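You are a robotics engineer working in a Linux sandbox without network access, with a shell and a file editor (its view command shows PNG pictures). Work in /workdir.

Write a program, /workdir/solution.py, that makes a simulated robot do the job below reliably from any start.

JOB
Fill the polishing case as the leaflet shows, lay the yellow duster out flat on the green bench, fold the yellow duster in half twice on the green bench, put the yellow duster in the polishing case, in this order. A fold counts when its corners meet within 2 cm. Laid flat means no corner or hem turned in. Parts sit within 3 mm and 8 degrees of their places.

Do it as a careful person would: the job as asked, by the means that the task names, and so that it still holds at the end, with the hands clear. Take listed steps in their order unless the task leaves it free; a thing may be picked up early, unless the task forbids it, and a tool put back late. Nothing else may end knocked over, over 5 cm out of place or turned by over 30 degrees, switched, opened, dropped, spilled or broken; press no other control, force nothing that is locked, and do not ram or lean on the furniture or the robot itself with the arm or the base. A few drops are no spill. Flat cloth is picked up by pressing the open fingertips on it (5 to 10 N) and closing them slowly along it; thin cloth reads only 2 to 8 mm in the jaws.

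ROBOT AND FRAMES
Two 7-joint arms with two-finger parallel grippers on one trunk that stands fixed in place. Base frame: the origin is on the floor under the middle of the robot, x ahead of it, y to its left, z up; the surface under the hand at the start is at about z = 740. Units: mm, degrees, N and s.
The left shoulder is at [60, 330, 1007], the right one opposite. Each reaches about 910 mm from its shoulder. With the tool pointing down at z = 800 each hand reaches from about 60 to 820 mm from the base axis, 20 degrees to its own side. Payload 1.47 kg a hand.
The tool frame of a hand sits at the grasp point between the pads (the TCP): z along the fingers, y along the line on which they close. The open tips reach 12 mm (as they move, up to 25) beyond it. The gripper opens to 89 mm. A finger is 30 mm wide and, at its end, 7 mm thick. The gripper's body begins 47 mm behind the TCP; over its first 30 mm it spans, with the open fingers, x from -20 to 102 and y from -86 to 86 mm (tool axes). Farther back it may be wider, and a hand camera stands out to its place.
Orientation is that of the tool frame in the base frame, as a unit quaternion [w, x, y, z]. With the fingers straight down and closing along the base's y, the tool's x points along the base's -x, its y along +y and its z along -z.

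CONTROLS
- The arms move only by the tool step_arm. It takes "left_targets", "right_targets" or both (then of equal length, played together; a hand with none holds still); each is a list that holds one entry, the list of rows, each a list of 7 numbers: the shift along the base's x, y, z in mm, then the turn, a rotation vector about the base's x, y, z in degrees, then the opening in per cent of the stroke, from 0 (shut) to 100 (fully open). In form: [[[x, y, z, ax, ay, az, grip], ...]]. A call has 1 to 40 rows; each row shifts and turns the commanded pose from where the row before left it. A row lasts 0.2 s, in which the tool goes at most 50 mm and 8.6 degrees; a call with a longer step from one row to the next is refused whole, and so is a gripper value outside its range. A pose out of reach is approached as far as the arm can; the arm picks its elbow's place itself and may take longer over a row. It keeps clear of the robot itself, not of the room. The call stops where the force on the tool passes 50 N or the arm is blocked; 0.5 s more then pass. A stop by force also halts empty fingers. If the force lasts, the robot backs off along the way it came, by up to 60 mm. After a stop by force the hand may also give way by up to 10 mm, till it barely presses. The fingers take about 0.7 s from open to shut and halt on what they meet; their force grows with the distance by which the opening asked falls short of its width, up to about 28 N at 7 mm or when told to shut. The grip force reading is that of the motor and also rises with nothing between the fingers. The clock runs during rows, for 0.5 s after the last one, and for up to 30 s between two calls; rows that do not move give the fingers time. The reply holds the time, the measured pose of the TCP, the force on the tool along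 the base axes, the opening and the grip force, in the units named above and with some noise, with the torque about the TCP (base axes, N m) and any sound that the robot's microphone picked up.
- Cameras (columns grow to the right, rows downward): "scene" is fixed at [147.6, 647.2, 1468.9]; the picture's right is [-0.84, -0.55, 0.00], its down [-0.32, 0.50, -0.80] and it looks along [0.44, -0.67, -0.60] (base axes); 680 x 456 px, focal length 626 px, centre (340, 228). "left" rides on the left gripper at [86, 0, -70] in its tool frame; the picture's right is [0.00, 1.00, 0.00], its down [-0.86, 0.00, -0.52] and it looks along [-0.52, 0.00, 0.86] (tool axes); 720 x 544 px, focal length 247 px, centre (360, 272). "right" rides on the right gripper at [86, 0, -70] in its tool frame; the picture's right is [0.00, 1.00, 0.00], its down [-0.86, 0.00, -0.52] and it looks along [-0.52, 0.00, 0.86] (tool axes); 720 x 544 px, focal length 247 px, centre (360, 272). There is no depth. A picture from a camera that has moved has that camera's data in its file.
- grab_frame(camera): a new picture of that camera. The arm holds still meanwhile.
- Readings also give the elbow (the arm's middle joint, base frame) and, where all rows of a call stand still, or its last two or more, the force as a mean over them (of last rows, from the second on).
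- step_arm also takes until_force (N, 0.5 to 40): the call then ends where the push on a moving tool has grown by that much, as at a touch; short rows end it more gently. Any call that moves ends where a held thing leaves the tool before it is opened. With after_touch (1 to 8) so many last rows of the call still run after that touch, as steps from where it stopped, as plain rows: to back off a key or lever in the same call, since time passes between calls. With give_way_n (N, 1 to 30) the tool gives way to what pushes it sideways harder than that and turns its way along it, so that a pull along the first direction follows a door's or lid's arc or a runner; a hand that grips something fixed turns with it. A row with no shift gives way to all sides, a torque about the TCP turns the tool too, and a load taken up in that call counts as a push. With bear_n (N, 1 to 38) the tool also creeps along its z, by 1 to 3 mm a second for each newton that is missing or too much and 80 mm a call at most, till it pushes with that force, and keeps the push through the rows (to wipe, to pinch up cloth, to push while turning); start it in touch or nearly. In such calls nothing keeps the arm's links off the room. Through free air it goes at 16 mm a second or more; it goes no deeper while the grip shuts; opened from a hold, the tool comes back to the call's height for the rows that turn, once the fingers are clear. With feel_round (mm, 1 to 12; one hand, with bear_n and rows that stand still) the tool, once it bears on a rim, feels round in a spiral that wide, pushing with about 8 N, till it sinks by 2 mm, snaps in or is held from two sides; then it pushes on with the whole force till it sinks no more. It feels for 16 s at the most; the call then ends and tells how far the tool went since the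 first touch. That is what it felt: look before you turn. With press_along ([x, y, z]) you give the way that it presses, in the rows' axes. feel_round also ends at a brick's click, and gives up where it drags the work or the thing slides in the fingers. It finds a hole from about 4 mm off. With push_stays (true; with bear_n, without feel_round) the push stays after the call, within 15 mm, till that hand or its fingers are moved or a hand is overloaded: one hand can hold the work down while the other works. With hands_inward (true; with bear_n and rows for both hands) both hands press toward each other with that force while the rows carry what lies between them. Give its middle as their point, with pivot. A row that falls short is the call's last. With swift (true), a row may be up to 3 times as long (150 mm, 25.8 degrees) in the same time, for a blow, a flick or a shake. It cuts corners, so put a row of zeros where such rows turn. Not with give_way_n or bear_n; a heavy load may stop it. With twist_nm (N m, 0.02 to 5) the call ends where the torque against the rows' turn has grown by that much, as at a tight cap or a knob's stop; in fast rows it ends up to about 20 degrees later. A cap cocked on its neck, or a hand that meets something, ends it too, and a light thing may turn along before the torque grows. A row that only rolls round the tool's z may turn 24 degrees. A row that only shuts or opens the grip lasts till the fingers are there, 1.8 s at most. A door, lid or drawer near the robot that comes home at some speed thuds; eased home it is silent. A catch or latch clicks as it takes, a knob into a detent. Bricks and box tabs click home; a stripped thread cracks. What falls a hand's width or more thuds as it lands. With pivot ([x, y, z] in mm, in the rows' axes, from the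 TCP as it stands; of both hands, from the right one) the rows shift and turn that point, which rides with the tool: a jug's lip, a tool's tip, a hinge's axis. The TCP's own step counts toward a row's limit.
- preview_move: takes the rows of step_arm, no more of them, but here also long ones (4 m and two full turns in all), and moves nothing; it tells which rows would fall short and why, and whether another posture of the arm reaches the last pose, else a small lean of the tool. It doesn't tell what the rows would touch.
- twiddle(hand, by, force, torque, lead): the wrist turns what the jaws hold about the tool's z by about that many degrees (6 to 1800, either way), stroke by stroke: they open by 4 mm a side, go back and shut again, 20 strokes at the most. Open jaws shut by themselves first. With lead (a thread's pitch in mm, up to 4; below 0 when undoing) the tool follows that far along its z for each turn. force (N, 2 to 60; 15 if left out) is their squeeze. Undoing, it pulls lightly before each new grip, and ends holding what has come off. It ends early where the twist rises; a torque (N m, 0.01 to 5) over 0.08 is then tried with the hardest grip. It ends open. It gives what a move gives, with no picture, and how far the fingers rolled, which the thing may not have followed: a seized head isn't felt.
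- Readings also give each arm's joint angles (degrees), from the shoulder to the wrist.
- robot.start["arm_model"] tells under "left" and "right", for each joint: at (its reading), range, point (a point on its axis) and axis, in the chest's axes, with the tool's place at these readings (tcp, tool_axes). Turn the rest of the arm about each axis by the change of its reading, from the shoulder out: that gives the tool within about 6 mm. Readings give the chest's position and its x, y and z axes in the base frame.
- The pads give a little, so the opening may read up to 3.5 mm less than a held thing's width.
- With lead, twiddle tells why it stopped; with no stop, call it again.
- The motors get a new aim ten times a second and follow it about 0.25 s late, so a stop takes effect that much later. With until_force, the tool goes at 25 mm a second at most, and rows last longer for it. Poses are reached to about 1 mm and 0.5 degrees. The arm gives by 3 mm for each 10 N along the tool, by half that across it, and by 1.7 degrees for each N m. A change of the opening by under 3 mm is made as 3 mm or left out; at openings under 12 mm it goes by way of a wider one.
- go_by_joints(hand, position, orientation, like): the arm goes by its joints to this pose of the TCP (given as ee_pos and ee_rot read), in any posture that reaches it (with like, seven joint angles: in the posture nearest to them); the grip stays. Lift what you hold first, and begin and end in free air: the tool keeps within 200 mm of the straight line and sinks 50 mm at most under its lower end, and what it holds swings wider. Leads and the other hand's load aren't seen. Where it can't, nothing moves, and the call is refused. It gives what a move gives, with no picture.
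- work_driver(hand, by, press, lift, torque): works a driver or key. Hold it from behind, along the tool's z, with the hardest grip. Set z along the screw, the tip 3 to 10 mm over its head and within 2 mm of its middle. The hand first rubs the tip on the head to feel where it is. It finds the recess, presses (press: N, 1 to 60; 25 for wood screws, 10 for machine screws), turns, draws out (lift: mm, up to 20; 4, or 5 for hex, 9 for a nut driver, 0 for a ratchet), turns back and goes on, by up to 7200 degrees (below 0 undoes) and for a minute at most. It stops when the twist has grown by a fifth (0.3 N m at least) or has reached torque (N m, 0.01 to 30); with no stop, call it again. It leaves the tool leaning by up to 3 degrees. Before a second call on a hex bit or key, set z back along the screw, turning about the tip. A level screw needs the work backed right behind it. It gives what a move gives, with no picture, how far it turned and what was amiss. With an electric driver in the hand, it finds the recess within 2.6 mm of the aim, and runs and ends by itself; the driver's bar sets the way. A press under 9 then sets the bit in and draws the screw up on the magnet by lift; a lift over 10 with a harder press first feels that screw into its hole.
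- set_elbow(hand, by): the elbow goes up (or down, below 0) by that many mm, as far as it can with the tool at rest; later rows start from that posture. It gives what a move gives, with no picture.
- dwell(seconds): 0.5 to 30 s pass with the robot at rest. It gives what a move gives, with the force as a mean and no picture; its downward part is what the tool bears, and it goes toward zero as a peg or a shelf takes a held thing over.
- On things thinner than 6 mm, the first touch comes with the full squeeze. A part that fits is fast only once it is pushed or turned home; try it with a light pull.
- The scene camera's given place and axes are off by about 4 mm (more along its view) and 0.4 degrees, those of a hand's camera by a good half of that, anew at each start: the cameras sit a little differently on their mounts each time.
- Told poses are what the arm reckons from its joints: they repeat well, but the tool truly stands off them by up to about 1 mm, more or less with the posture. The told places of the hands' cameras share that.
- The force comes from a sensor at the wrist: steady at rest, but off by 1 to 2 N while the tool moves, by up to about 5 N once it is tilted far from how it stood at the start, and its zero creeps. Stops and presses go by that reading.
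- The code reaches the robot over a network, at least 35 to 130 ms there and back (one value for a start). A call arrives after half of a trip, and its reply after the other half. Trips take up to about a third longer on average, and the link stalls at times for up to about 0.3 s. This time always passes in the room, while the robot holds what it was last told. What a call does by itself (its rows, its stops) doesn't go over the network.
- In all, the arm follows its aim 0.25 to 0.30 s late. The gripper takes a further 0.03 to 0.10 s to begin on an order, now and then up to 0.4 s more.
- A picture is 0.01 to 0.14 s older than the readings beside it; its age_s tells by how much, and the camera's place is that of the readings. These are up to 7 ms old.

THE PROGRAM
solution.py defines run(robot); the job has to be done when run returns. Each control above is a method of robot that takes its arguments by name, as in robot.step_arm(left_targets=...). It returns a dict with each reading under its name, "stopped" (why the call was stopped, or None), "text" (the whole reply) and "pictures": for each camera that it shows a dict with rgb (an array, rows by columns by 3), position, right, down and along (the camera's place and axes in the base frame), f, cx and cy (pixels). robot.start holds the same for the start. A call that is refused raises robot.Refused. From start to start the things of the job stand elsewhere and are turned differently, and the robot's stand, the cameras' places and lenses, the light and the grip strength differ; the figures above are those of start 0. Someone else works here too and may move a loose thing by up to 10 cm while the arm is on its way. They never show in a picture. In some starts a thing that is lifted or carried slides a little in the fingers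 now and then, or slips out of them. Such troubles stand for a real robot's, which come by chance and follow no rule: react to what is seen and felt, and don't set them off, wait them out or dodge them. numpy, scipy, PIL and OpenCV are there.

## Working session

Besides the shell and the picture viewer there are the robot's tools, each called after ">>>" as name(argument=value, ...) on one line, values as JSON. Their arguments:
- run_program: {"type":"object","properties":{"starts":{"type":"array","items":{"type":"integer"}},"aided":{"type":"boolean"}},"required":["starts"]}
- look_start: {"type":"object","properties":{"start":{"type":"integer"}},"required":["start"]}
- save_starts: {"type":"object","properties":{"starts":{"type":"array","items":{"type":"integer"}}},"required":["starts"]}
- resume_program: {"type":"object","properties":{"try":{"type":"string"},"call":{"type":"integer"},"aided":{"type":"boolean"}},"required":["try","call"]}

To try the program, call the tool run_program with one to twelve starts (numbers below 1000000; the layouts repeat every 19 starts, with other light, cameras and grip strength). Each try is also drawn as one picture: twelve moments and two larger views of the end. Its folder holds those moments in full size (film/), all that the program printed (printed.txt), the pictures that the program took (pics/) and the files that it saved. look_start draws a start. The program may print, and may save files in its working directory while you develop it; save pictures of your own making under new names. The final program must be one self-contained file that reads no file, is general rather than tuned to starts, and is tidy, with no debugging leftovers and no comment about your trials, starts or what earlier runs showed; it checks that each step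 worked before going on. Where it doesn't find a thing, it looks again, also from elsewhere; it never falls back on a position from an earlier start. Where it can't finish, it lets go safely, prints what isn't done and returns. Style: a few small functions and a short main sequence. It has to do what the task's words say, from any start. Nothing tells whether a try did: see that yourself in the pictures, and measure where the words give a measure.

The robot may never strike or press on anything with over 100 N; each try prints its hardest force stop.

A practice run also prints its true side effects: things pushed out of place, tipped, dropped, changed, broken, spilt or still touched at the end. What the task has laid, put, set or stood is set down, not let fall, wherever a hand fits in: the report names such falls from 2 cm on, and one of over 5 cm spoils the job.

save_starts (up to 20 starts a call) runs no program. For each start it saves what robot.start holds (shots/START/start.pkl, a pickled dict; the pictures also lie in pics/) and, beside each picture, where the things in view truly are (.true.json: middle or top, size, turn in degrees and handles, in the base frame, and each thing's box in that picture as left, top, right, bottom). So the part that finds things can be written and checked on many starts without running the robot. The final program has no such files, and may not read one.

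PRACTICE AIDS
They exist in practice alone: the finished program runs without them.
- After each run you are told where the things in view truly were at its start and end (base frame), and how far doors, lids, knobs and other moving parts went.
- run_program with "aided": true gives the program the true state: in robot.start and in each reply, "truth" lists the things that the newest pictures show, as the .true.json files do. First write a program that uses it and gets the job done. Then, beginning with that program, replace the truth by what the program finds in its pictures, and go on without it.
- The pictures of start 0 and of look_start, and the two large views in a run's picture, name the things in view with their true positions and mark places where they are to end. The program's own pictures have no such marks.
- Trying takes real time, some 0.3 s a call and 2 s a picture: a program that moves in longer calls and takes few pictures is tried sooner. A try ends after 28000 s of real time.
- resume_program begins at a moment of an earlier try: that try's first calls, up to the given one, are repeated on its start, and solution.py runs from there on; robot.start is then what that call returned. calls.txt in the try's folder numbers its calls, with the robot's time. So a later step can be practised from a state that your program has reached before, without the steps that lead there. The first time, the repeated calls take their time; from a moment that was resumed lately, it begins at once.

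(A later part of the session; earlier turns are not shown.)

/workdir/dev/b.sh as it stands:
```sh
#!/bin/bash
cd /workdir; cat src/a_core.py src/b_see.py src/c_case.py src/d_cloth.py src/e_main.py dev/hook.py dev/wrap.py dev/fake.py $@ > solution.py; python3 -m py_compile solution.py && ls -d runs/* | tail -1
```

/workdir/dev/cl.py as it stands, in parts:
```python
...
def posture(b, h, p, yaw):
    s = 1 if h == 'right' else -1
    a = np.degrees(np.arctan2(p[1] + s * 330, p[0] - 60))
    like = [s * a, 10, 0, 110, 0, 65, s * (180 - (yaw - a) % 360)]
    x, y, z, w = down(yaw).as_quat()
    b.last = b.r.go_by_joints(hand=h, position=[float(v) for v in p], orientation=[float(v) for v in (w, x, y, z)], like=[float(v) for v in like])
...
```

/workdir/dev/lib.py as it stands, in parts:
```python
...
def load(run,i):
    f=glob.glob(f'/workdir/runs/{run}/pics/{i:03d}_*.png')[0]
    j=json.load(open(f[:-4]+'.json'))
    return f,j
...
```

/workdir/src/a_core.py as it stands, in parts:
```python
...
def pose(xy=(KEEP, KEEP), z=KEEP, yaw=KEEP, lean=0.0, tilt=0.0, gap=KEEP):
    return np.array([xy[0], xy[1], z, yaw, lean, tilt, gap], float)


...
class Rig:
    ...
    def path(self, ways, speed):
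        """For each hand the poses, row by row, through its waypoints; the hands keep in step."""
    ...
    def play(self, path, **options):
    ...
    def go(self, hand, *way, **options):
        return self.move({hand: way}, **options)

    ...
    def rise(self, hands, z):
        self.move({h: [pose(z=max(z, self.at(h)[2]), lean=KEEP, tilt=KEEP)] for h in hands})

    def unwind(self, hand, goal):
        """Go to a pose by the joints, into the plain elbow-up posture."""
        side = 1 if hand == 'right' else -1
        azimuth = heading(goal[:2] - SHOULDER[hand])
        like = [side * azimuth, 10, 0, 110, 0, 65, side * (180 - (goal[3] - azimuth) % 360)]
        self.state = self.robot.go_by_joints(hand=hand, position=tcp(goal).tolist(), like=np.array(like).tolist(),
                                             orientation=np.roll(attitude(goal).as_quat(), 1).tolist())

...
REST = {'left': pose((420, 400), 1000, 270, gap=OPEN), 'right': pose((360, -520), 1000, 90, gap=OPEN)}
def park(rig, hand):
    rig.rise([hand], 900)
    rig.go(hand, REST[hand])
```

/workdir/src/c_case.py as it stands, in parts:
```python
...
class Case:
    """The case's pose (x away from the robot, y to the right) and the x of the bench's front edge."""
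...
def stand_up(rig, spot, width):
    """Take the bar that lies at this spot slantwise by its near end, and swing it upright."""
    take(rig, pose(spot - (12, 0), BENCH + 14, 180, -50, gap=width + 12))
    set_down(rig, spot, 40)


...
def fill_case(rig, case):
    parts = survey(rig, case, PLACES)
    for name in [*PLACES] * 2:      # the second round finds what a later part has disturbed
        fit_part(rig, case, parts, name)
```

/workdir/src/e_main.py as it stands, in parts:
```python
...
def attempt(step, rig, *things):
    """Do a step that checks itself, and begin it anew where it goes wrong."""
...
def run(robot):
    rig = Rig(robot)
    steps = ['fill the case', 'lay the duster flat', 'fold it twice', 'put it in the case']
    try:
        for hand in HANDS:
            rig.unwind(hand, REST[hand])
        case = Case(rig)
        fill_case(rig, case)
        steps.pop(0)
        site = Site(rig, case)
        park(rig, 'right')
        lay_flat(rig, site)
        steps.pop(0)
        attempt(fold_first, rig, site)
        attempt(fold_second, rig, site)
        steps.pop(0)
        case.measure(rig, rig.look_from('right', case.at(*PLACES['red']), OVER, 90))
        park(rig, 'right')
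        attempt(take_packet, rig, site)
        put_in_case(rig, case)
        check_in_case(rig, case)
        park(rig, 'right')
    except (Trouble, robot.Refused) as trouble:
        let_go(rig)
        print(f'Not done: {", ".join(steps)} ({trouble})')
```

>>> run_program(starts=[304,305,306,307,308,309])

```text
start 304: the program ran to its end; ended at 500 s after 300 calls; force stops 0; side effects: none; picture: runs/200_start304/film.png
truly, at the start (base frame, mm): white compound bar middle [391.0, -273.0, 783.0], turned 133.0 degrees; red compound bar middle [359.0, -195.0, 783.0], turned 77.0 degrees; blue compound bar middle [365.0, -415.0, 783.0], turned 171.0 degrees; hard buffing wheel middle [329.0, -339.0, 758.0], turned -69.0 degrees; yellow duster middle [709.0, 323.0, 753.0], its own corners [[586.0, 264.0, 741.0], [803.0, 238.0, 741.0], [821.0, 393.0, 741.0], [621.0, 420.0, 741.0]], 40% lying open; green bench top [695.0, -192.0, 740.0], turned -90.0 degrees; polishing case top [534.0, -217.0, 758.0], turned -90.0 degrees; polishing case middle [534.0, -265.0, 779.0], turned -90.0 degrees; polishing board middle [492.0, -265.0, 746.0], turned -90.0 degrees
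truly, at the end (base frame, mm): white compound bar middle [457.0, -362.0, 805.0], turned 90.0 degrees; red compound bar middle [497.0, -362.0, 805.0], turned 90.0 degrees; blue compound bar middle [537.0, -362.0, 805.0], turned -90.0 degrees; hard buffing wheel middle [595.0, -362.0, 784.0], turned -35.0 degrees; yellow duster middle [537.0, -215.0, 763.0], its own corners [[464.0, -141.0, 759.0], [473.0, -146.0, 759.0], [466.0, -147.0, 762.0], [460.0, -149.0, 762.0]], 28% lying open; green bench top [695.0, -192.0, 740.0], turned -90.0 degrees; polishing case top [534.0, -217.0, 758.0], turned -90.0 degrees; polishing case middle [534.0, -265.0, 779.0], turned -90.0 degrees; polishing board middle [492.0, -265.0, 746.0], turned -90.0 degrees; red tape gun middle [694.0, 579.0, 769.0], turned 10.0 degrees
set down; ssssize [161, 323] size [159, 161] size [157, 161]

start 305: the program ran to its end; ended at 635 s after 384 calls; force stops 0; side effects: none; picture: runs/200_start305/film.png
truly, at the start (base frame, mm): white compound bar middle [390.0, -189.0, 771.0], turned -172.0 degrees; red compound bar middle [431.0, -245.0, 783.0], turned -28.0 degrees; blue compound bar middle [379.0, -531.0, 771.0], turned -52.0 degrees; hard buffing wheel middle [423.0, -460.0, 762.0], turned -90.0 degrees; yellow duster middle [714.0, 233.0, 753.0], its own corners [[601.0, 157.0, 741.0], [819.0, 162.0, 741.0], [814.0, 319.0, 741.0], [613.0, 317.0, 741.0]], 40% lying open; green bench top [745.0, -292.0, 740.0], turned -90.0 degrees; polishing case top [584.0, -317.0, 758.0], turned -90.0 degrees; polishing case middle [584.0, -365.0, 779.0], turned -90.0 degrees; polishing board middle [542.0, -365.0, 746.0], turned -90.0 degrees
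truly, at the end (base frame, mm): white compound bar middle [524.0, -459.0, 805.0], turned 92.0 degrees; red compound bar middle [564.0, -458.0, 805.0], turned -88.0 degrees; blue compound bar middle [604.0, -456.0, 805.0], turned -89.0 degrees; hard buffing wheel middle [661.0, -454.0, 784.0], turned -66.0 degrees; yellow duster middle [596.0, -309.0, 761.0], its own corners [[518.0, -238.0, 759.0], [527.0, -242.0, 759.0], [523.0, -247.0, 763.0], [519.0, -246.0, 762.0]], 29% lying open; green bench top [745.0, -292.0, 740.0], turned -90.0 degrees; polishing case top [595.0, -311.0, 758.0], turned -88.0 degrees; polishing case middle [597.0, -358.0, 779.0], turned -88.0 degrees; polishing board middle [556.0, -358.0, 746.0], turned -88.0 degrees; red tape gun middle [744.0, 479.0, 769.0], turned 10.0 degrees
truly, parts that move: brown carton right bottom flap turns from 90 (shut) to 0 (open) degrees: -0 at the start, -0 to -0 on the way, -0 at the end; brown carton back bottom flap turns from 90 (shut) to 0 (open) degrees: 0 at the start, 0 to 0 on the way, 0 at the end; brown carton back wall turns from 90 (shut) to 0 (open) degrees: 178 at the start, 178 to 178 on the way, 178 at the end
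TROUBLE in insert the part does not go in
TROUBLE the part does not go in
TROUBLE in take the fingers did not shut on the part
TROUBLE the fingers did not shut on the part
touched [0.6, -1.2, 5.6, 359.7, -0.1, 0.1, 0.0]
set down; set down; felt [0.3, -1.4, -1.5]
ssssize [161, 322] size [157, 163] size [158, 163]

start 306: the program ran to its end; ended at 504 s after 306 calls; force stops 0; side effects: none; picture: runs/200_start306/film.png
truly, at the start (base frame, mm): white compound bar middle [389.0, -290.0, 783.0], turned 0.0 degrees; red compound bar middle [366.0, -218.0, 783.0], turned 150.0 degrees; blue compound bar middle [371.0, -341.0, 783.0], turned 42.0 degrees; hard buffing wheel middle [327.0, -404.0, 758.0], turned 8.0 degrees; yellow duster middle [691.0, 271.0, 753.0], its own corners [[583.0, 189.0, 741.0], [800.0, 207.0, 741.0], [786.0, 363.0, 741.0], [585.0, 349.0, 741.0]], 39% lying open; green bench top [695.0, -192.0, 740.0], turned -90.0 degrees; polishing case top [534.0, -217.0, 758.0], turned -90.0 degrees; polishing board middle [492.0, -265.0, 746.0], turned -90.0 degrees; polishing case middle [534.0, -265.0, 779.0], turned -90.0 degrees
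truly, at the end (base frame, mm): white compound bar middle [457.0, -363.0, 805.0], turned -90.0 degrees; red compound bar middle [497.0, -363.0, 805.0], turned 90.0 degrees; blue compound bar middle [538.0, -363.0, 805.0], turned 90.0 degrees; hard buffing wheel middle [595.0, -363.0, 784.0], turned 33.0 degrees; yellow duster middle [533.0, -210.0, 761.0], its own corners [[458.0, -135.0, 759.0], [470.0, -138.0, 759.0], [464.0, -145.0, 763.0], [459.0, -143.0, 762.0]], 28% lying open; green bench top [695.0, -192.0, 740.0], turned -90.0 degrees; polishing case top [534.0, -217.0, 758.0], turned -90.0 degrees; polishing case middle [534.0, -265.0, 779.0], turned -90.0 degrees; polishing board middle [492.0, -265.0, 746.0], turned -90.0 degrees; red tape gun middle [694.0, 579.0, 769.0], turned 10.0 degrees
truly, parts that move: brown carton back bottom flap turns from 90 (shut) to 0 (open) degrees: 0 at the start, 0 to 0 on the way, 0 at the end; brown carton back wall turns from 90 (shut) to 0 (open) degrees: 178 at the start, 178 to 178 on the way, 178 at the end
TROUBLE in take the part has slipped
TROUBLE the part has slipped
set down; ssssize [161, 322] size [157, 160] size [157, 160]

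start 307: the program ran to its end; ended at 496 s after 290 calls; force stops 0; side effects: none; picture: runs/200_start307/film.png
truly, at the start (base frame, mm): white compound bar middle [306.0, -245.0, 783.0], turned 136.0 degrees; red compound bar middle [339.0, -62.0, 783.0], turned -1.0 degrees; blue compound bar middle [295.0, -202.0, 783.0], turned -176.0 degrees; hard buffing wheel middle [306.0, -356.0, 762.0], turned 94.0 degrees; yellow duster middle [582.0, 388.0, 753.0], its own corners [[479.0, 299.0, 741.0], [695.0, 329.0, 741.0], [672.0, 485.0, 741.0], [472.0, 459.0, 741.0]], 40% lying open; green bench top [645.0, -142.0, 740.0], turned -90.0 degrees; polishing case top [484.0, -167.0, 758.0], turned -90.0 degrees; polishing case middle [484.0, -215.0, 779.0], turned -90.0 degrees; polishing board middle [442.0, -215.0, 746.0], turned -90.0 degrees
truly, at the end (base frame, mm): white compound bar middle [408.0, -310.0, 805.0], turned 91.0 degrees; red compound bar middle [448.0, -309.0, 805.0], turned -89.0 degrees; blue compound bar middle [488.0, -309.0, 805.0], turned 91.0 degrees; hard buffing wheel middle [546.0, -308.0, 784.0], turned 101.0 degrees; yellow duster middle [480.0, -163.0, 762.0], its own corners [[406.0, -90.0, 759.0], [419.0, -92.0, 759.0], [412.0, -94.0, 764.0], [407.0, -94.0, 760.0]], 27% lying open; green bench top [645.0, -142.0, 740.0], turned -90.0 degrees; polishing case top [483.0, -164.0, 758.0], turned -89.0 degrees; polishing case middle [483.0, -211.0, 779.0], turned -89.0 degrees; polishing board middle [442.0, -215.0, 746.0], turned -90.0 degrees; red tape gun middle [644.0, 629.0, 769.0], turned 10.0 degrees
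felt [0.7, -1.1, 0.3]
felt [1.1, 0.0, -0.2]
sssssize [161, 323] size [156, 162] size [160, 162]

start 308: the program ran to its end; ended at 533 s after 314 calls; force stops 0; side effects: none; picture: runs/200_start308/film.png
truly, at the start (base frame, mm): white compound bar middle [398.0, -209.0, 783.0], turned -22.0 degrees; red compound bar middle [407.0, -101.0, 783.0], turned 65.0 degrees; blue compound bar middle [426.0, -266.0, 783.0], turned -4.0 degrees; hard buffing wheel middle [404.0, -334.0, 762.0], turned -163.0 degrees; yellow duster middle [706.0, 368.0, 753.0], its own corners [[589.0, 299.0, 741.0], [807.0, 291.0, 741.0], [812.0, 448.0, 741.0], [611.0, 458.0, 741.0]], 39% lying open; green bench top [745.0, -142.0, 740.0], turned -90.0 degrees; polishing case top [584.0, -167.0, 758.0], turned -90.0 degrees; polishing board middle [542.0, -215.0, 746.0], turned -90.0 degrees; polishing case middle [584.0, -215.0, 779.0], turned -90.0 degrees
truly, at the end (base frame, mm): white compound bar middle [508.0, -313.0, 805.0], turned -90.0 degrees; red compound bar middle [548.0, -313.0, 805.0], turned 90.0 degrees; blue compound bar middle [588.0, -313.0, 805.0], turned -90.0 degrees; hard buffing wheel middle [646.0, -313.0, 784.0], turned -162.0 degrees; yellow duster middle [585.0, -168.0, 761.0], its own corners [[510.0, -95.0, 759.0], [519.0, -97.0, 759.0], [517.0, -100.0, 763.0], [511.0, -99.0, 762.0]], 29% lying open; green bench top [745.0, -142.0, 740.0], turned -90.0 degrees; polishing case top [584.0, -167.0, 758.0], turned -90.0 degrees; polishing case middle [584.0, -215.0, 779.0], turned -90.0 degrees
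truly, parts that move: brown carton back bottom flap turns from 90 (shut) to 0 (open) degrees: 0 at the start, 0 to 0 on the way, 0 at the end; brown carton back wall turns from 90 (shut) to 0 (open) degrees: 178 at the start, 178 to 178 on the way, 178 at the end
TROUBLE in take the part has slipped
TROUBLE the part has slipped
felt [0.4, 0.2, -1.1]
touched [0.1, -0.6, 9.5, 360.0, 0.1, -0.2, 0.0]
TROUBLE in take the fingers did not shut on the part
TROUBLE the fingers did not shut on the part
ssssize [163, 324] size [160, 165] size [161, 163]

start 309: the program ran to its end; ended at 250 s after 147 calls; force stops 0; side effects: none; picture: runs/200_start309/film.png
truly, at the start (base frame, mm): white compound bar middle [340.0, -250.0, 783.0], turned -78.0 degrees; red compound bar middle [324.0, -108.0, 783.0], turned -90.0 degrees; blue compound bar middle [334.0, -201.0, 783.0], turned -146.0 degrees; hard buffing wheel middle [298.0, -312.0, 762.0], turned 99.0 degrees; yellow duster middle [607.0, 356.0, 753.0], its own corners [[511.0, 260.0, 741.0], [724.0, 306.0, 741.0], [690.0, 459.0, 741.0], [493.0, 420.0, 741.0]], 40% lying open; green bench top [645.0, -92.0, 740.0], turned -90.0 degrees; polishing case top [484.0, -117.0, 758.0], turned -90.0 degrees; polishing case middle [484.0, -165.0, 779.0], turned -90.0 degrees; polishing board middle [442.0, -165.0, 746.0], turned -90.0 degrees; polishing leaflet middle [756.0, -65.0, 873.0], turned -88.0 degrees
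truly, at the end (base frame, mm): white compound bar middle [340.0, -250.0, 783.0], turned -78.0 degrees; red compound bar middle [324.0, -108.0, 783.0], turned -90.0 degrees; blue compound bar middle [489.0, -262.0, 805.0], turned 90.0 degrees; hard buffing wheel middle [298.0, -312.0, 762.0], turned 99.0 degrees; yellow duster middle [607.0, 356.0, 753.0], its own corners [[511.0, 260.0, 741.0], [724.0, 306.0, 741.0], [690.0, 459.0, 741.0], [493.0, 420.0, 741.0]], 40% lying open; green bench top [645.0, -92.0, 740.0], turned -90.0 degrees; polishing case top [485.0, -116.0, 758.0], turned -90.0 degrees; polishing case middle [485.0, -164.0, 779.0], turned -90.0 degrees; polishing board middle [442.0, -165.0, 746.0], turned -90.0 degrees; polishing leaflet middle [756.0, -65.0, 873.0], turned -88.0 degrees
TROUBLE in take the part has slipped
TROUBLE the part has slipped
TROUBLE in insert the right hand did not get there: stopped in row 12 (right hand): the held thing left the tool; the commanded pose is now the measured one
TROUBLE the right hand did not get there: stopped in row 12 (right hand): the held thing left the tool; the commanded pose is now the measured one
set down; TROUBLE in take the right hand did not get there: out of reach
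TROUBLE the right hand did not get there: out of reach
set down; set down; felt [-0.7, -0.4, -5.5]
Not done: fill the case, lay the duster flat, fold it twice, put it in the case (the right hand did not get there: out of reach)
```

```bash
cd /workdir; cat src/b_see.py src/c_case.py; cat runs/200_start309/notes.txt
```

```text
# ---------------------------------------------------------------- seeing

def tint(view, name):
    """A picture that runs from 0 to 1 as the view takes on that colour."""
    r, g, b = np.moveaxis(np.log(cv2.GaussianBlur(view.rgb, (0, 0), 0.7) + 4), -1, 0)
    pale = b - 4.53 - 1.5 * np.maximum(r - b - 0.04, 0) - 2 * np.maximum(g - r - 0.03, 0)
    score = {'red': (r - g - 0.42) / 0.3,
             'blue': (b - g - 0.08) / 0.3,
             'white': pale / 0.75,
             'cream': (pale + 0.1) / 0.55,
             'brown': (r - g - 0.12) / 0.12,
             'green': (g - r - 0.05) / 0.12}[name]
    return np.clip(score, 0, 1)


def box(x, y, size, middle=(0, 0)):
    """Distance outside a rectangle; below 0 within it."""
    return np.maximum(np.abs(x - middle[0]) - size[0] / 2, np.abs(y - middle[1]) - size[1] / 2)


def ring(inner, outer):
    return lambda x, y: np.abs(np.hypot(x, y) - (inner + outer) / 2) - (outer - inner) / 2


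def match(view, marks, reach, low, high, z, step, yaws):
    """Where within a box on the level z the marks, a shape for each colour, stand out most: (contrast, pose)."""
    rim = reach // step
    points = grid(np.subtract(low, rim * step), np.add(high, rim * step), z, step)
    pictures = {colour: view.sample(tint(view, colour), points) for colour in marks}
    x, y = step * np.mgrid[-rim:rim + 1, -rim:rim + 1]
    found = []
    for yaw in yaws:
        (c, s), contrast = toward(yaw), 1.0
        for colour, shape in marks.items():
            distance = shape(-c * x - s * y, c * y - s * x)
            body, border = distance < 0, (distance > 0) & (distance < 3 + 2 * step)
            kernel = np.float32(body / body.sum() - border / border.sum())
            contrast = np.minimum(contrast, cv2.matchTemplate(pictures[colour], kernel, cv2.TM_CCORR))
        i, j = np.unravel_index(contrast.argmax(), contrast.shape)
        found.append((contrast[i, j], pose(points[i + rim, j + rim], z, yaw)))
    return max(found, key=lambda f: f[0])


def loop(*corners):
    """A closed outline as points 3 mm apart."""
    ends = zip(corners, corners[1:] + corners[:1])
    sides = [np.linspace(a, b, int(np.linalg.norm(np.subtract(b, a)) / 3), endpoint=False) for a, b in ends]
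    return np.vstack(sides + [corners[:1]])


def rectangle(size, middle=(0, 0), z=0):
    return loop(*[(middle[0] + i * size[0] / 2, middle[1] + j * size[1] / 2, z)
                  for i, j in ((1, 1), (-1, 1), (-1, -1), (1, -1))])


def circle(radius):
    return np.insert(radius * toward(np.linspace(0, 360, 49)).T, 2, 0, axis=1)


def fit(views, outlines, start, spans):
    """The pose, within about spans of start, that lays the outlines on the views' edges: (their strength, pose)."""
    pieces = np.vstack([np.stack([o[:-1], o[1:]], 1) for o in outlines]).reshape(-1, 3)
    slopes = [np.gradient(cv2.GaussianBlur(np.sqrt(v.rgb), (0, 0), 1.0), axis=(1, 0)) for v in views]
    moves = np.eye(len(spans), 7)[np.nonzero(spans)] * np.pad(spans, (0, 7 - len(spans)))

    def misfit(amounts):
        points, total = place(pieces, start + amounts @ moves), 0.0
        for view, slope in zip(views, slopes):
            ends = view.pixels(points).reshape(-1, 2, 2)
            run, middle = ends[:, 1] - ends[:, 0], ends.mean(1)[None].astype(np.float32)
            run /= np.linalg.norm(run, axis=1, keepdims=True) + 1e-9
            gx, gy = (cv2.remap(g, middle, None, cv2.INTER_LINEAR)[0] for g in slope)
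            total -= np.sqrt(np.linalg.norm(gx * run[:, 1:] - gy * run[:, :1], axis=1) + 0.05).mean()
        return total

    trials = np.random.default_rng(0).triangular(-1, 0, 1, (2000, len(moves)))
    simplex = np.eye(len(moves) + 1, len(moves), -1) / 6
    fits = [optimize.minimize(misfit, t, method='Nelder-Mead', options=dict(initial_simplex=t + simplex, xatol=0.005))
            for t in sorted(trials, key=misfit)[:12]]
    best = min(fits, key=lambda f: f.fun)
    return -best.fun / len(views), start + best.x @ moves

# ---------------------------------------------------------------- the case and its parts

RIM, INLAY, FLOOR = 784.0, 774.0, 758.0     # heights of the case's rim, the parts' inlay and the empty compartment
PLACES = {'blue': (4.5, 98), 'red': (-36, 98), 'white': (-76.5, 98), 'wheel': (62, 98)}
CASE = [rectangle((208, 300)), rectangle((196, 90), (0, 99)), rectangle((196, 192), (0, -48)),
        *[rectangle((32, 40), PLACES[name], -3) for name in ('blue', 'red', 'white')]]
UPRIGHT, WHEEL = (22, 30, 62), (54, 54, 20)
BAR_SIZES = [UPRIGHT, (62, 30, 22), (62, 22, 30)]
LEVELS = BENCH, BENCH + 12, INLAY, INLAY + 16       # bench, board, inlay, the sockets' tops
OVER = 880.0                    # fingertips at this height carry a part clear over the others


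class Case:
    """The case's pose (x away from the robot, y to the right) and the x of the bench's front edge."""

    def __init__(self, rig):
        self.find(rig)
        spot = self.at(*PLACES['red'])
        one, other = (fit([rig.look_from('right', spot, OVER, yaw)], CASE, self.pose, (8, 8, 8, 1.5))[1] for yaw in (270, 90))
        rig.calibrate('right', 270, one[:2], other[:2], (one[2] + other[2]) / 2 - RIM)
        self.pose = pose((one[:2] + other[:2]) / 2, RIM, other[3])
        note('calibrated', one, other, rig.camera_error['right'])

    def at(self, x, y):
        return place((x, y, 0), self.pose)[:2]

    def find(self, rig):
        def wood(x, y):
            return np.maximum(box(x, y, (208, 300)), -box(x, y, (196, 90), (0, 99)))

        for xy in (560, -270), (640, -350), (480, -100), (560, -500):
            view = rig.look_from('right', xy, 1120, 180)
            contrast, self.pose = match(view, {'brown': wood}, 200, (300, -600), (750, 50), RIM, 3, range(140, 221, 2))
            strength, self.pose = fit([view], CASE, self.pose, (14, 14, 0, 6))
            lane = grid(self.pose[:2] + (-400, 170), self.pose[:2] + (-100, 380), BENCH)
            beyond = np.median(view.sample(tint(view, 'green'), lane), axis=1) < 0.4
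            note('case', contrast, strength, self.pose)
            if contrast > 0.4 and strength > 0.8 and beyond.any():
                self.front = lane[beyond][:, 0, 0].max()
                return
        raise Trouble('the case is not to be seen')

    def measure(self, rig, view):
        """Take the case's pose anew from a close picture. False if the case had gone and had to be sought."""
        strength, found = fit([view], CASE, self.pose, (8, 8, 3, 2))
        note('measure', strength, found, found - self.pose)
        there = strength > 0.55 and np.linalg.norm(found[:2] - self.pose[:2]) < 6
        if there:
            self.pose = pose(found, RIM, found[3])
        else:
            self.find(rig)
        return there


class Part:
    """A bar or the wheel; its pose is that of its top face's middle."""

    def __init__(self, name, size, where):
        self.name, self.size, self.pose = name, size, where
        self.upright = size in (UPRIGHT, WHEEL)

    def top(self):
        if self.name == 'wheel':
            return [circle(27), circle(13.5)]
        return [rectangle(np.subtract(self.size[:2], 0.4))]

    def seat(self, case):
        return pose(case.at(*PLACES[self.name]), INLAY + self.size[2], case.pose[3])

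    def seated(self, case):
        off = self.pose - self.seat(case)
        return self.upright and np.linalg.norm(off[:2]) < 3.5 and abs(off[2]) < 7


def sight(view, name, low, high, step):
    """The likeliest place of a part within a box: (contrast, part)."""
    found = []
    for size, base in itertools.product([WHEEL] if name == 'wheel' else BAR_SIZES, LEVELS):
        if name == 'wheel':
            marks, yaws = {'cream': ring(13.5, 27), 'brown': ring(6.5, 13.5)}, [180]
        else:
            marks, yaws = {name: lambda x, y: box(x, y, size)}, range(90, 270, 10)
        contrast, where = match(view, marks, 44, low, high, base + size[2], step, yaws)
        found.append((contrast, Part(name, size, where)))
    return max(found, key=lambda f: f[0] - 0.1 * f[1].upright)      # a lying bar's end looks like an upright one


def inspect(rig, case, name, xy):
    """Measure a part from straight above; None if it is not near xy."""
    low, high = np.maximum(xy - 65, (case.front + 8, -np.inf)), xy + 65
    for _ in range(3):
        view = rig.look_from('right', xy, OVER, 90)
        contrast, part = sight(view, name, low, high, 1)
        off, xy = np.linalg.norm(part.pose[:2] - xy), part.pose[:2]
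        note('inspect', name, contrast, off, part.size)
        if contrast < 0.4:
            break
        if off < 9 and name == 'wheel':
            views = [view, rig.look_from('right', xy - (0, 80), OVER, 90)]
            _, top = fit(views, part.top(), part.pose, (5, 5, 16, 0, 28, 28))
            slant = (place((0, 0, 10), top) - top[:3])[:2]
            part.upright = np.linalg.norm(slant) < 1.2
            part.pose = pose(top[:2] + slant * (not part.upright), top[2], heading(slant))
            return part
        if off < 9 and contrast > 0.56:
            _, part.pose = fit([view], part.top(), part.pose, (3, 3, 16, 8))
            return part
    return None


def survey(rig, case, names):
    """Look over the bench, from one place after another, until all these parts are found."""
    parts, y = {}, case.pose[1]
    for camera in (20, -230), (20, 20), (230, -200), (230, 60), (20, -420), (20, 220):
        view = rig.look_from('right', (case.front + camera[0], y + camera[1]), 1040, 90)
        low, high = (case.front + 8, y + camera[1] - 110), (min(case.pose[0] + 98, case.front + camera[0] + 150), y + camera[1] + 230)
        for name in [n for n in names if n not in parts]:
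            contrast, part = sight(view, name, low, high, 2)
            note('survey', name, contrast, part.pose)
            part = contrast > 0.3 and inspect(rig, case, name, part.pose[:2])
            if part:
                parts[name] = part
        if len(parts) == len(names):
            return parts
    raise Trouble(f'not to be seen: {", ".join(n for n in names if n not in parts)}')


def best_grip(part, around):
    """The grip with room round the fingers: the hand's pose, and whether the part can go in when held so."""
    grips = []
    for spin in range(0, 360, 180 if not part.upright else 15 if part.name == 'wheel' else 90):
        width = part.size[1 if spin % 180 == 0 else 0]
        hold = offset(part.pose, (0, 0, min(26, 0.65 * part.size[2])), spin, width + 12)
        x, y, z = attitude(hold).inv().apply(around - hold[:3]).T
        room = np.max([np.abs(x) - 15, np.abs(y) - hold[6] / 2 - 7 + 0.35 * z, z], axis=0).min()
        roll = abs((hold[3] - heading(hold[:2] - SHOULDER['right'])) % 360 - 180)
        ready = part.upright and width == part.size[1]
        if roll < 155:
            grips.append((min(room, 8) + 7 * ready - roll / 100, hold, ready))
    return max(grips, key=lambda g: g[0])[1:]


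def way_in(part, around, case):
    """How far the part can go away from the bench's edge without meeting anything."""
    x, y = (around[:, :2] - part.pose[:2]).T
    return max(0, np.min(x[(x > 0) & (np.abs(y) < 32)] - 34, initial=case.front + 90 - part.pose[0]))


def take(rig, hold, inward=0.0):
    """Come in along the fingers, grip, and lift away from the bench's edge. Returns the hand's pose at the grip."""
    near = offset(hold, (0, 0, -34), gap=hold[6])
    rig.go('right', pose(near, OVER, near[3], gap=hold[6]), near, stay())
    if rig.go('right', hold, until_force=8):
        note('touched', rig.at('right') - hold)
        rig.go('right', offset(rig.at('right'), (0, 0, -2)))
    rig.go('right', stay(0), stay(), stay())
    gripped = rig.at('right')
    note('shut', rig.gap('right'))
    if abs(rig.gap('right') - (hold[6] - 12)) > 7:
        release(rig)
        raise Trouble('the fingers did not shut on the part')
    rig.go('right', *[pose(gripped[:2] + (x, 0), z, *gripped[3:6])
                      for x, z in ((0, gripped[2] + 8), (inward, gripped[2] + 20), (inward, OVER))])
    if rig.gap('right') < 10:
        raise Trouble('the part has slipped')
    return gripped


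def release(rig):
    rig.go('right', stay(rig.gap('right') + 12), stay())
    rig.rise(['right'], OVER)


def set_down(rig, spot, lean=0.0):
    """Lower what the hand holds till it touches the bench, and let go."""
    rig.rise(['right'], OVER)
    rig.go('right', pose(spot, OVER, 180, lean), pose(z=BENCH + 70, lean=lean), stay(), stay())
    rig.go('right', pose(z=BENCH + 3, lean=lean), until_force=4)
    note('set down', rig.at('right'))
    release(rig)


def stand_up(rig, spot, width):
    """Take the bar that lies at this spot slantwise by its near end, and swing it upright."""
    take(rig, pose(spot - (12, 0), BENCH + 14, 180, -50, gap=width + 12))
    set_down(rig, spot, 40)


def insert(rig, case, part, gripped):
    """Bring the held part over its place and push it home."""
    for _ in range(3):
        home = carried(gripped, part.pose, part.seat(case))
        rig.go('right', pose(home, OVER, *home[3:]))
        if case.measure(rig, rig.look('right')):
            break
    note('held', held_error(rig, part, gripped), rig.gap('right'))
    home = carried(gripped, part.pose, part.seat(case))
    rig.go('right', pose(home, home[2] + (44 if part.name == 'wheel' else 28), *home[3:]), stay(), stay())
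    rig.go('right', pose(home, home[2] - 9, *home[3:]), until_force=10)
    note('down', rig.at('right')[:3] - home[:3])
    if rig.at('right')[2] > home[2] + 6:
        rig.go('right', stay(), stay(), bear_n=12, feel_round=4)
        note('felt', rig.at('right')[:3] - home[:3])
    if rig.at('right')[2] > home[2] + 6 or rig.gap('right') < 10:
        raise Trouble('the part does not go in')
    release(rig)


def fit_part(rig, case, parts, name):
    """Bring one part to its place; after each go, look where it is."""
    clearing = np.array([case.front + 130, case.pose[1] - 290])
    for _ in range(8):
        part = parts[name] = inspect(rig, case, name, parts[name].pose[:2]) or survey(rig, case, [name])[name]
        note(name, part.size, part.pose, part.pose[:3] - truth(name))
        if part.seated(case):
            return
        around = np.vstack([place(np.vstack(CASE), case.pose)] + [place(p.top()[0], p.pose) for p in parts.values() if p is not part])
        hold, ready = best_grip(part, around)
        note('grip', ready, hold)
        part.pose[3] = hold[3]
        try:
            gripped = take(rig, hold, way_in(part, around, case))
            if ready:
                insert(rig, case, part, gripped)
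                part.pose = part.seat(case)
            else:
                part.pose[:2] = clearing
                set_down(rig, clearing)
                if part.size not in (UPRIGHT, WHEEL):
                    stand_up(rig, clearing, part.size[1])
        except Trouble as e:
            note('TROUBLE', e)
            if rig.asked['right'] == 0 and rig.gap('right') > 10:
                part.pose[:2] = clearing
                set_down(rig, clearing)
            rig.rise(['right'], 940)
            rig.unwind('right', REST['right'])
    raise Trouble(f'the {name} part is not in its place')


def fill_case(rig, case):
    parts = survey(rig, case, PLACES)
    for name in [*PLACES] * 2:      # the second round finds what a later part has disturbed
        fit_part(rig, case, parts, name)
case 0.66 1.15 [481.1, -164.0, 784.0, 180.0, 0.0, 0.0]
calibrated [484.0, -166.0, 783.7, 180.1, 0.0, 0.0] [482.2, -161.8, 783.4, 180.0, 0.0, 0.0] [-2.1, 0.9, 0.4]
survey blue 0.71 [336.1, -191.9, 774.0, 240.0, 0.0, 0.0]
inspect blue 0.91 8.54 22 30 62
survey red 0.58 [314.1, -175.9, 852.0, 190.0, 0.0, 0.0]
inspect red 0.61 57.71 62 22 30
inspect red 0.71 7.00 22 30 62
survey white 0.73 [334.1, -261.9, 836.0, 190.0, 0.0, 0.0]
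inspect white 0.93 13.00 22 30 62
inspect white 0.94 1.00 22 30 62
survey wheel 0.78 [298.1, -311.9, 772.0, 180.0, 0.0, 0.0]
inspect wheel 0.86 1.00 54 54 20
inspect blue 0.92 0.00 22 30 62
blue 22 30 62 [333.0, -200.2, 814.1, 123.6, 0.0, 0.0] []
grip True [333.0, -200.2, 788.1, 123.6, 0.0, 0.0, 42.0]
shut 30.10
TROUBLE the part has slipped
inspect blue 0.95 18.03 22 30 62
inspect blue 0.93 1.00 22 30 62
blue 22 30 62 [351.4, -200.9, 814.0, 108.6, 0.0, 0.0] []
grip True [351.4, -200.9, 788.0, -71.4, -0.0, 0.0, 42.0]
shut 30.10
TROUBLE the right hand did not get there: stopped in row 12 (right hand): the held thing left the tool; the commanded pose is now the measured one
inspect blue 0.80 80.81 62 30 22
inspect blue 0.34 11.40 62 30 22
survey blue 0.69 [410.1, -165.9, 812.0, 100.0, 0.0, 0.0]
inspect blue 0.86 33.12 62 30 22
inspect blue 0.85 5.10 62 30 22
blue 62 30 22 [427.4, -132.5, 778.8, 98.5, 0.0, 0.0] []
grip False [427.4, -132.5, 764.5, -81.5, -0.0, 0.0, 42.0]
shut 30.10
set down [388.3, -453.4, 746.6, 179.9, -0.1, -0.0, 0.0]
TROUBLE the right hand did not get there: out of reach
inspect blue 0.96 1.41 62 30 22
blue 62 30 22 [386.7, -452.9, 759.6, 179.9, 0.0, 0.0] []
grip False [386.7, -452.9, 745.3, 179.9, 0.0, 0.0, 42.0]
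shut 30.10
set down [388.5, -453.9, 745.9, 179.9, -0.2, 0.3, 0.0]
shut 30.10
set down [388.3, -454.3, 785.6, 179.9, 39.9, 0.1, 0.0]
inspect blue 0.88 2.00 22 30 62
blue 22 30 62 [384.1, -452.5, 796.7, 179.1, 0.0, 0.0] []
grip True [384.1, -452.5, 770.7, 179.1, 0.0, 0.0, 42.0]
shut 30.10
measure 1.03 [483.1, -163.7, 784.5, 179.9, 0.0, 0.0] [-0.0, 0.2, 0.5, -0.1, 0.0, 0.0]
held None 30.10
down [-0.8, -0.9, 7.5]
felt [-0.7, -0.4, -5.5]
```

View /workdir/runs/200_start309/film.png

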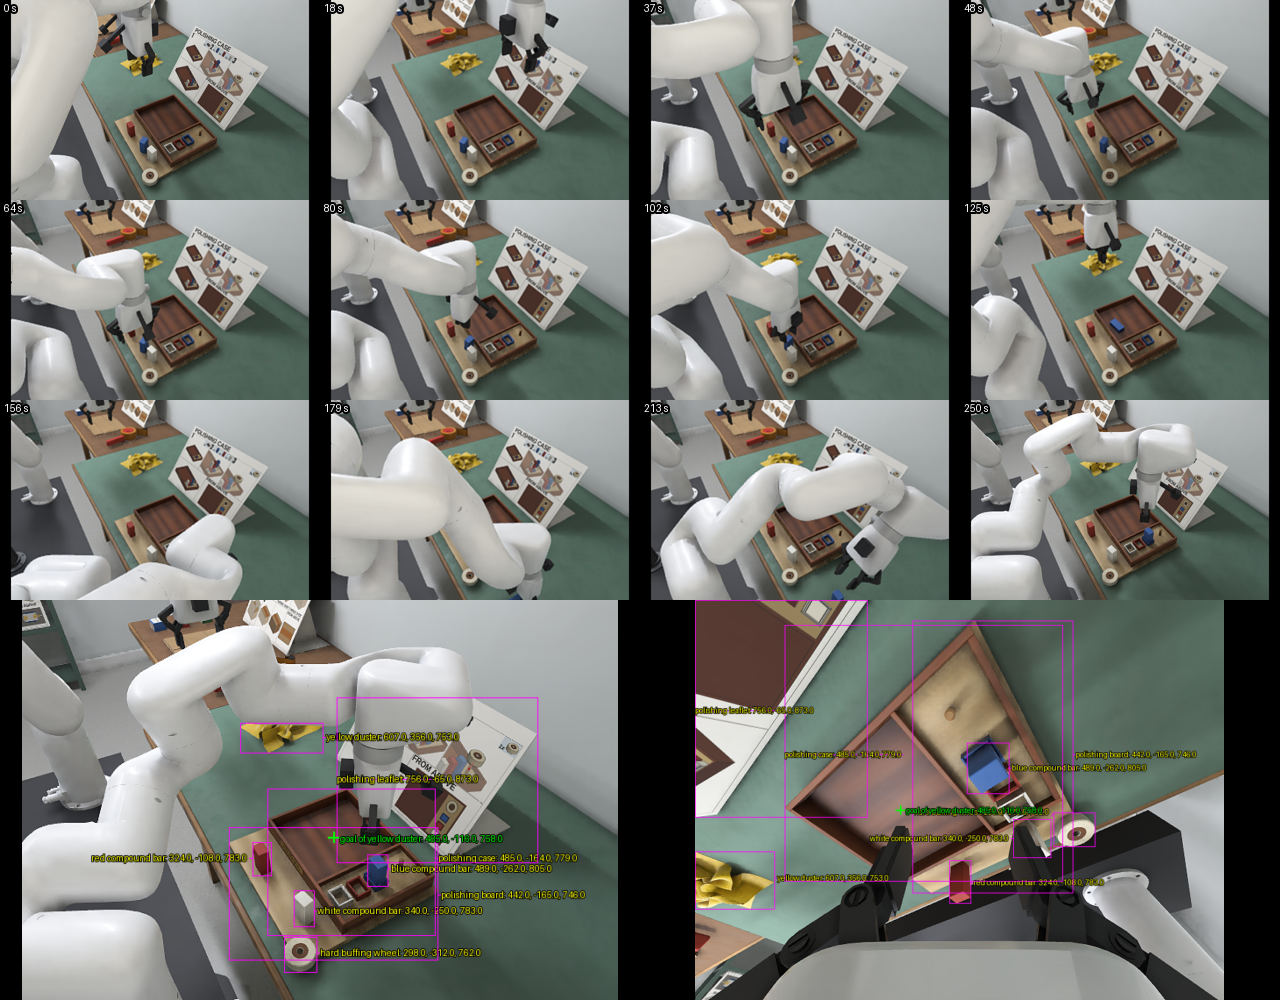

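```bash
cd /workdir; awk -F'|' '{split($1,a," "); print a[1],a[2],$2}' runs/200_start309/joints.txt | sed -n '45,140p' | cut -c1-130; python3 - <<'E'
import pickle,glob
s=pickle.load(open(sorted(glob.glob('/workdir/shots/*/start.pkl'))[0],'rb'))
for j in s['arm_model']['right']['joints'] if 'joints' in s['arm_model']['right'] else [s['arm_model']['right']]: print(j)
E
```

```text
92 look_from  [332 -114 904] g0.0 [-17 -31 53 146 29 58 105] 
93 look_from  [352 -115 904] g0.0 [-20 -28 54 144 27 56 105] 
94 look  [351 -115 904] g0.0 [-20 -28 54 144 27 56 105] 
102 take  [351 -202 846] g41.6 [16 -18 9 157 4 40 -88] 
104 take  [352 -201 812] g41.6 [15 -12 9 159 3 33 -87] 
105 take  [352 -201 812] g30.1 [15 -12 9 159 3 32 -87] 
107 take  [351 -201 904] g30.1 [15 -26 9 152 5 53 -89] 
110 insert  [452 -246 904] g0.0 [-2 -9 14 137 2 51 -18] stopped in row 12 (right hand): the held thing left the tool; the commande
111 fit_part  [452 -246 965] g0.0 [-2 -13 13 131 3 62 -19] 
114 look_from  [360 -520 1024] g0.0 [-33 -24 0 131 0 73 58] 
118 look_from  [351 -115 904] g0.0 [-18 -26 52 144 25 56 107] 
119 look  [351 -115 904] g0.0 [-18 -26 52 144 25 56 106] 
120 look_from  [351 -115 904] g0.0 [-18 -26 52 144 25 56 106] 
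122 look_from  [413 -62 904] g0.0 [-32 -2 69 129 2 52 126] 
123 look  [413 -62 904] g0.0 [-32 -2 69 129 2 52 126] 
125 look_from  [413 -62 1064] g0.0 [-30 -16 59 109 14 80 116] 
128 look_from  [279 -308 1064] g0.0 [-20 -54 15 141 12 93 79] 
129 look  [279 -308 1064] g0.0 [-20 -54 15 141 12 93 79] 
130 look_from  [279 -308 1064] g0.0 [-20 -54 15 141 12 93 79] 
133 look_from  [410 -80 904] g0.0 [-33 -7 68 131 8 53 119] 
135 look  [410 -80 904] g0.0 [-33 -7 67 131 8 52 119] 
136 look_from  [410 -80 904] g0.0 [-33 -7 67 131 8 52 119] 
137 look_from  [426 -50 904] g0.0 [-33 8 72 125 -9 53 134] 
138 look  [426 -51 904] g0.0 [-33 8 72 125 -9 53 134] 
146 take  [429 -133 822] g42.3 [-55 47 87 134 -57 60 -30] 
148 take  [427 -133 788] g42.3 [-51 47 80 135 -62 56 -27] 
150 take  [427 -133 788] g30.1 [-51 47 80 135 -62 56 -27] 
151 take  [427 -133 904] g30.1 [-62 45 102 130 -48 70 -34] 
152 set_down  [427 -133 904] g30.1 [-62 45 102 130 -48 70 -34] 
156 set_down  [388 -454 834] g30.1 [-121 48 101 147 -57 60 21] 
160 set_down  [388 -453 771] g30.1 [-111 45 84 148 -66 51 26] stopped in row 2 (right hand): the force on the tool changed by as m
161 release  [388 -454 771] g42.0 [-112 45 84 148 -66 51 26] 
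163 release  [388 -454 904] g42.0 [-127 50 114 143 -47 71 18] 
164 take  [341 -453 859] g42.0 [-154 69 111 168 -72 53 17] 
166 fit_part  [342 -453 963] g42.0 [-151 75 132 159 -51 69 14] 
170 look_from  [360 -520 1024] g42.0 [-34 -24 1 131 0 73 58] 
173 look_from  [388 -368 904] g42.0 [-25 -24 18 150 9 53 76] 
174 look  [388 -368 904] g42.0 [-25 -24 18 150 9 53 76] 
179 take  [387 -452 803] g42.0 [-15 -4 -6 153 -1 31 -20] 
181 take  [386 -454 769] g42.0 [-15 2 -6 154 0 24 -21] 
182 take  [386 -453 770] g30.1 [-15 2 -6 154 0 24 -21] 
184 take  [386 -453 904] g30.1 [-15 -19 -5 147 -2 52 -19] 
185 set_down  [386 -453 904] g30.1 [-15 -19 -5 147 -2 52 -19] 
187 set_down  [388 -454 834] g30.1 [-15 -9 -6 152 -2 38 -19] 
190 set_down  [388 -454 770] g30.1 [-14 2 -6 154 0 24 -21] stopped in row 2 (right hand): the force on the tool changed by as much
192 release  [388 -454 770] g42.0 [-14 2 -6 154 0 24 -21] 
193 release  [389 -454 903] g42.0 [-14 -19 -6 147 -3 51 -18] 
197 take  [332 -454 792] g42.0 [20 -67 -121 168 -144 12 34] 
199 take  [357 -454 769] g42.0 [27 -76 -125 164 -149 21 35] 
200 take  [357 -454 770] g30.1 [27 -76 -125 164 -149 21 35] 
202 take  [357 -454 895] g30.1 [4 -41 -76 173 -104 -8 31] 
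203 set_down  [357 -453 895] g30.1 [4 -42 -77 173 -104 -7 31] 
208 set_down  [403 -455 829] g30.1 [10 62 -44 78 -160 -90 144] 
210 set_down  [404 -454 804] g30.1 [9 65 -44 78 -158 -88 144] stopped in row 1 (right hand): the force on the tool changed by as m
212 release  [404 -454 804] g42.0 [9 65 -44 78 -158 -88 144] 
213 release  [404 -455 898] g42.0 [5 51 -34 78 -171 -95 150] 
214 look_from  [404 -454 898] g42.0 [5 51 -35 77 -171 -95 150] 
217 look_from  [387 -386 903] g42.0 [48 70 -103 126 -114 -95 175] 
219 look  [388 -386 903] g42.0 [48 70 -103 126 -114 -95 175] 
223 take  [384 -452 829] g42.0 [40 47 -83 127 -124 -61 105] 
225 take  [384 -452 795] g42.0 [36 48 -78 128 -120 -58 102] 
226 take  [385 -452 795] g30.1 [36 48 -78 128 -120 -58 102] 
228 take  [384 -452 904] g30.1 [45 45 -93 121 -132 -71 110] 
230 insert  [488 -262 904] g30.1 [58 58 -87 100 -121 -82 141] 
231 look  [488 -262 904] g30.1 [58 58 -87 100 -121 -82 141] 
234 insert  [488 -261 863] g30.1 [58 60 -83 103 -118 -78 140] 
236 insert  [487 -262 842] g30.1 [57 61 -81 104 -117 -76 138] stopped in row 1 (right hand): the force on the tool changed by as m
240 insert  [487 -262 828] g30.1 [57 62 -80 105 -116 -74 138] stopped in row 2 (right hand): it sank and bears again, or is held f
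241 release  [487 -262 828] g42.0 [57 62 -80 105 -116 -74 138] 
242 release  [488 -262 904] g42.0 [58 57 -86 100 -122 -81 142] 
243 look_from  [488 -262 904] g42.0 [58 57 -86 100 -122 -82 142] 
245 look_from  [486 -228 903] g42.0 [61 73 -98 101 -108 -95 175] 
246 let_go  [487 -228 903] g42.0 [61 73 -98 101 -108 -95 175] 
247 let_go  [487 -228 903] g42.0 [61 73 -98 101 -108 -95 175] 
249 let_go  [487 -228 903] g67.2 [61 73 -98 101 -108 -95 175] 
250 let_go  [486 -229 913] g67.2 [61 73 -99 100 -108 -95 175] 
{'at': [-72.92, -32.56, 52.86, 114.92, 25.32, 86.5, 153.41], 'range': [[-175.0, 175.0], [-116.0, 118.0], [-175.0, 175.0], [-3.0, 181.0], [-175.0, 175.0], [-95.0, 178.0], [-175.0, 175.0]], 'point': [[60.0, -330.0, 0.0], [60.0, -330.0, 0.0], [13.7, -179.3, 246.9], [61.5, -192.5, 264.0], [386.1, -317.2, 313.2], [386.1, -317.2, 313.2], [454.1, -351.3, 216.2]], 'axis': [[0.0, 0.0, 1.0], [0.9559, 0.2938, 0.0], [-0.1581, 0.5145, 0.8428], [0.3798, 0.8196, -0.429], [0.8932, -0.4455, -0.0603], [0.4462, 0.8949, -0.0023], [-0.0004, -0.0024, -1.0]], 'slides': [False, False, False, False, False, False, False], 'tcp': [454.0, -351.7, 66.4], 'tool_axes': [[-1.0, -0.0015, 0.0004], [-0.0015, 1.0, -0.0024], [-0.0004, -0.0024, -1.0]]}
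```

```bash
cd /workdir; python3 - <<'E'
s=open('src/a_core.py').read()
s=s.replace('''    rig.rise([hand], 900)
    rig.go(hand, REST[hand])
''','''    """Take the hand as near to its rest as the arm's posture allows, and from there into the plain posture."""
    rig.rise([hand], 900)
    rig.play(rig.path({hand: [REST[hand]]}, 40))
    rig.unwind(hand, REST[hand])
''')
open('src/a_core.py','w').write(s)
s=open('src/c_case.py').read()
s=s.replace("clearing = np.array([case.front + 130, case.pose[1] - 290])","clearing = np.array([max(case.front + 130, 410), min(case.pose[1] - 290, -580)])     # wide of the shoulder")
s=s.replace('''                    stand_up(rig, clearing, part.size[1])
''','''                    stand_up(rig, clearing, part.size[1])
                    park(rig, 'right')
''')
s=s.replace('''            rig.rise(['right'], 940)
            rig.unwind('right', REST['right'])
''','''            park(rig, 'right')
''')
s=s.replace("(20, -420), (20, 220):","(20, -420), (230, -420), (20, 220):")
open('src/c_case.py','w').write(s)
s=open('src/e_main.py').read()
s=s.replace('''        case = Case(rig)
        fill_case(rig, case)
''','''        case = attempt(Case, rig)
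        attempt(fill_case, rig, case)
''')
open('src/e_main.py','w').write(s)
E
dev/b.sh dev/x_full.py
```

```text
runs/200_start309
```

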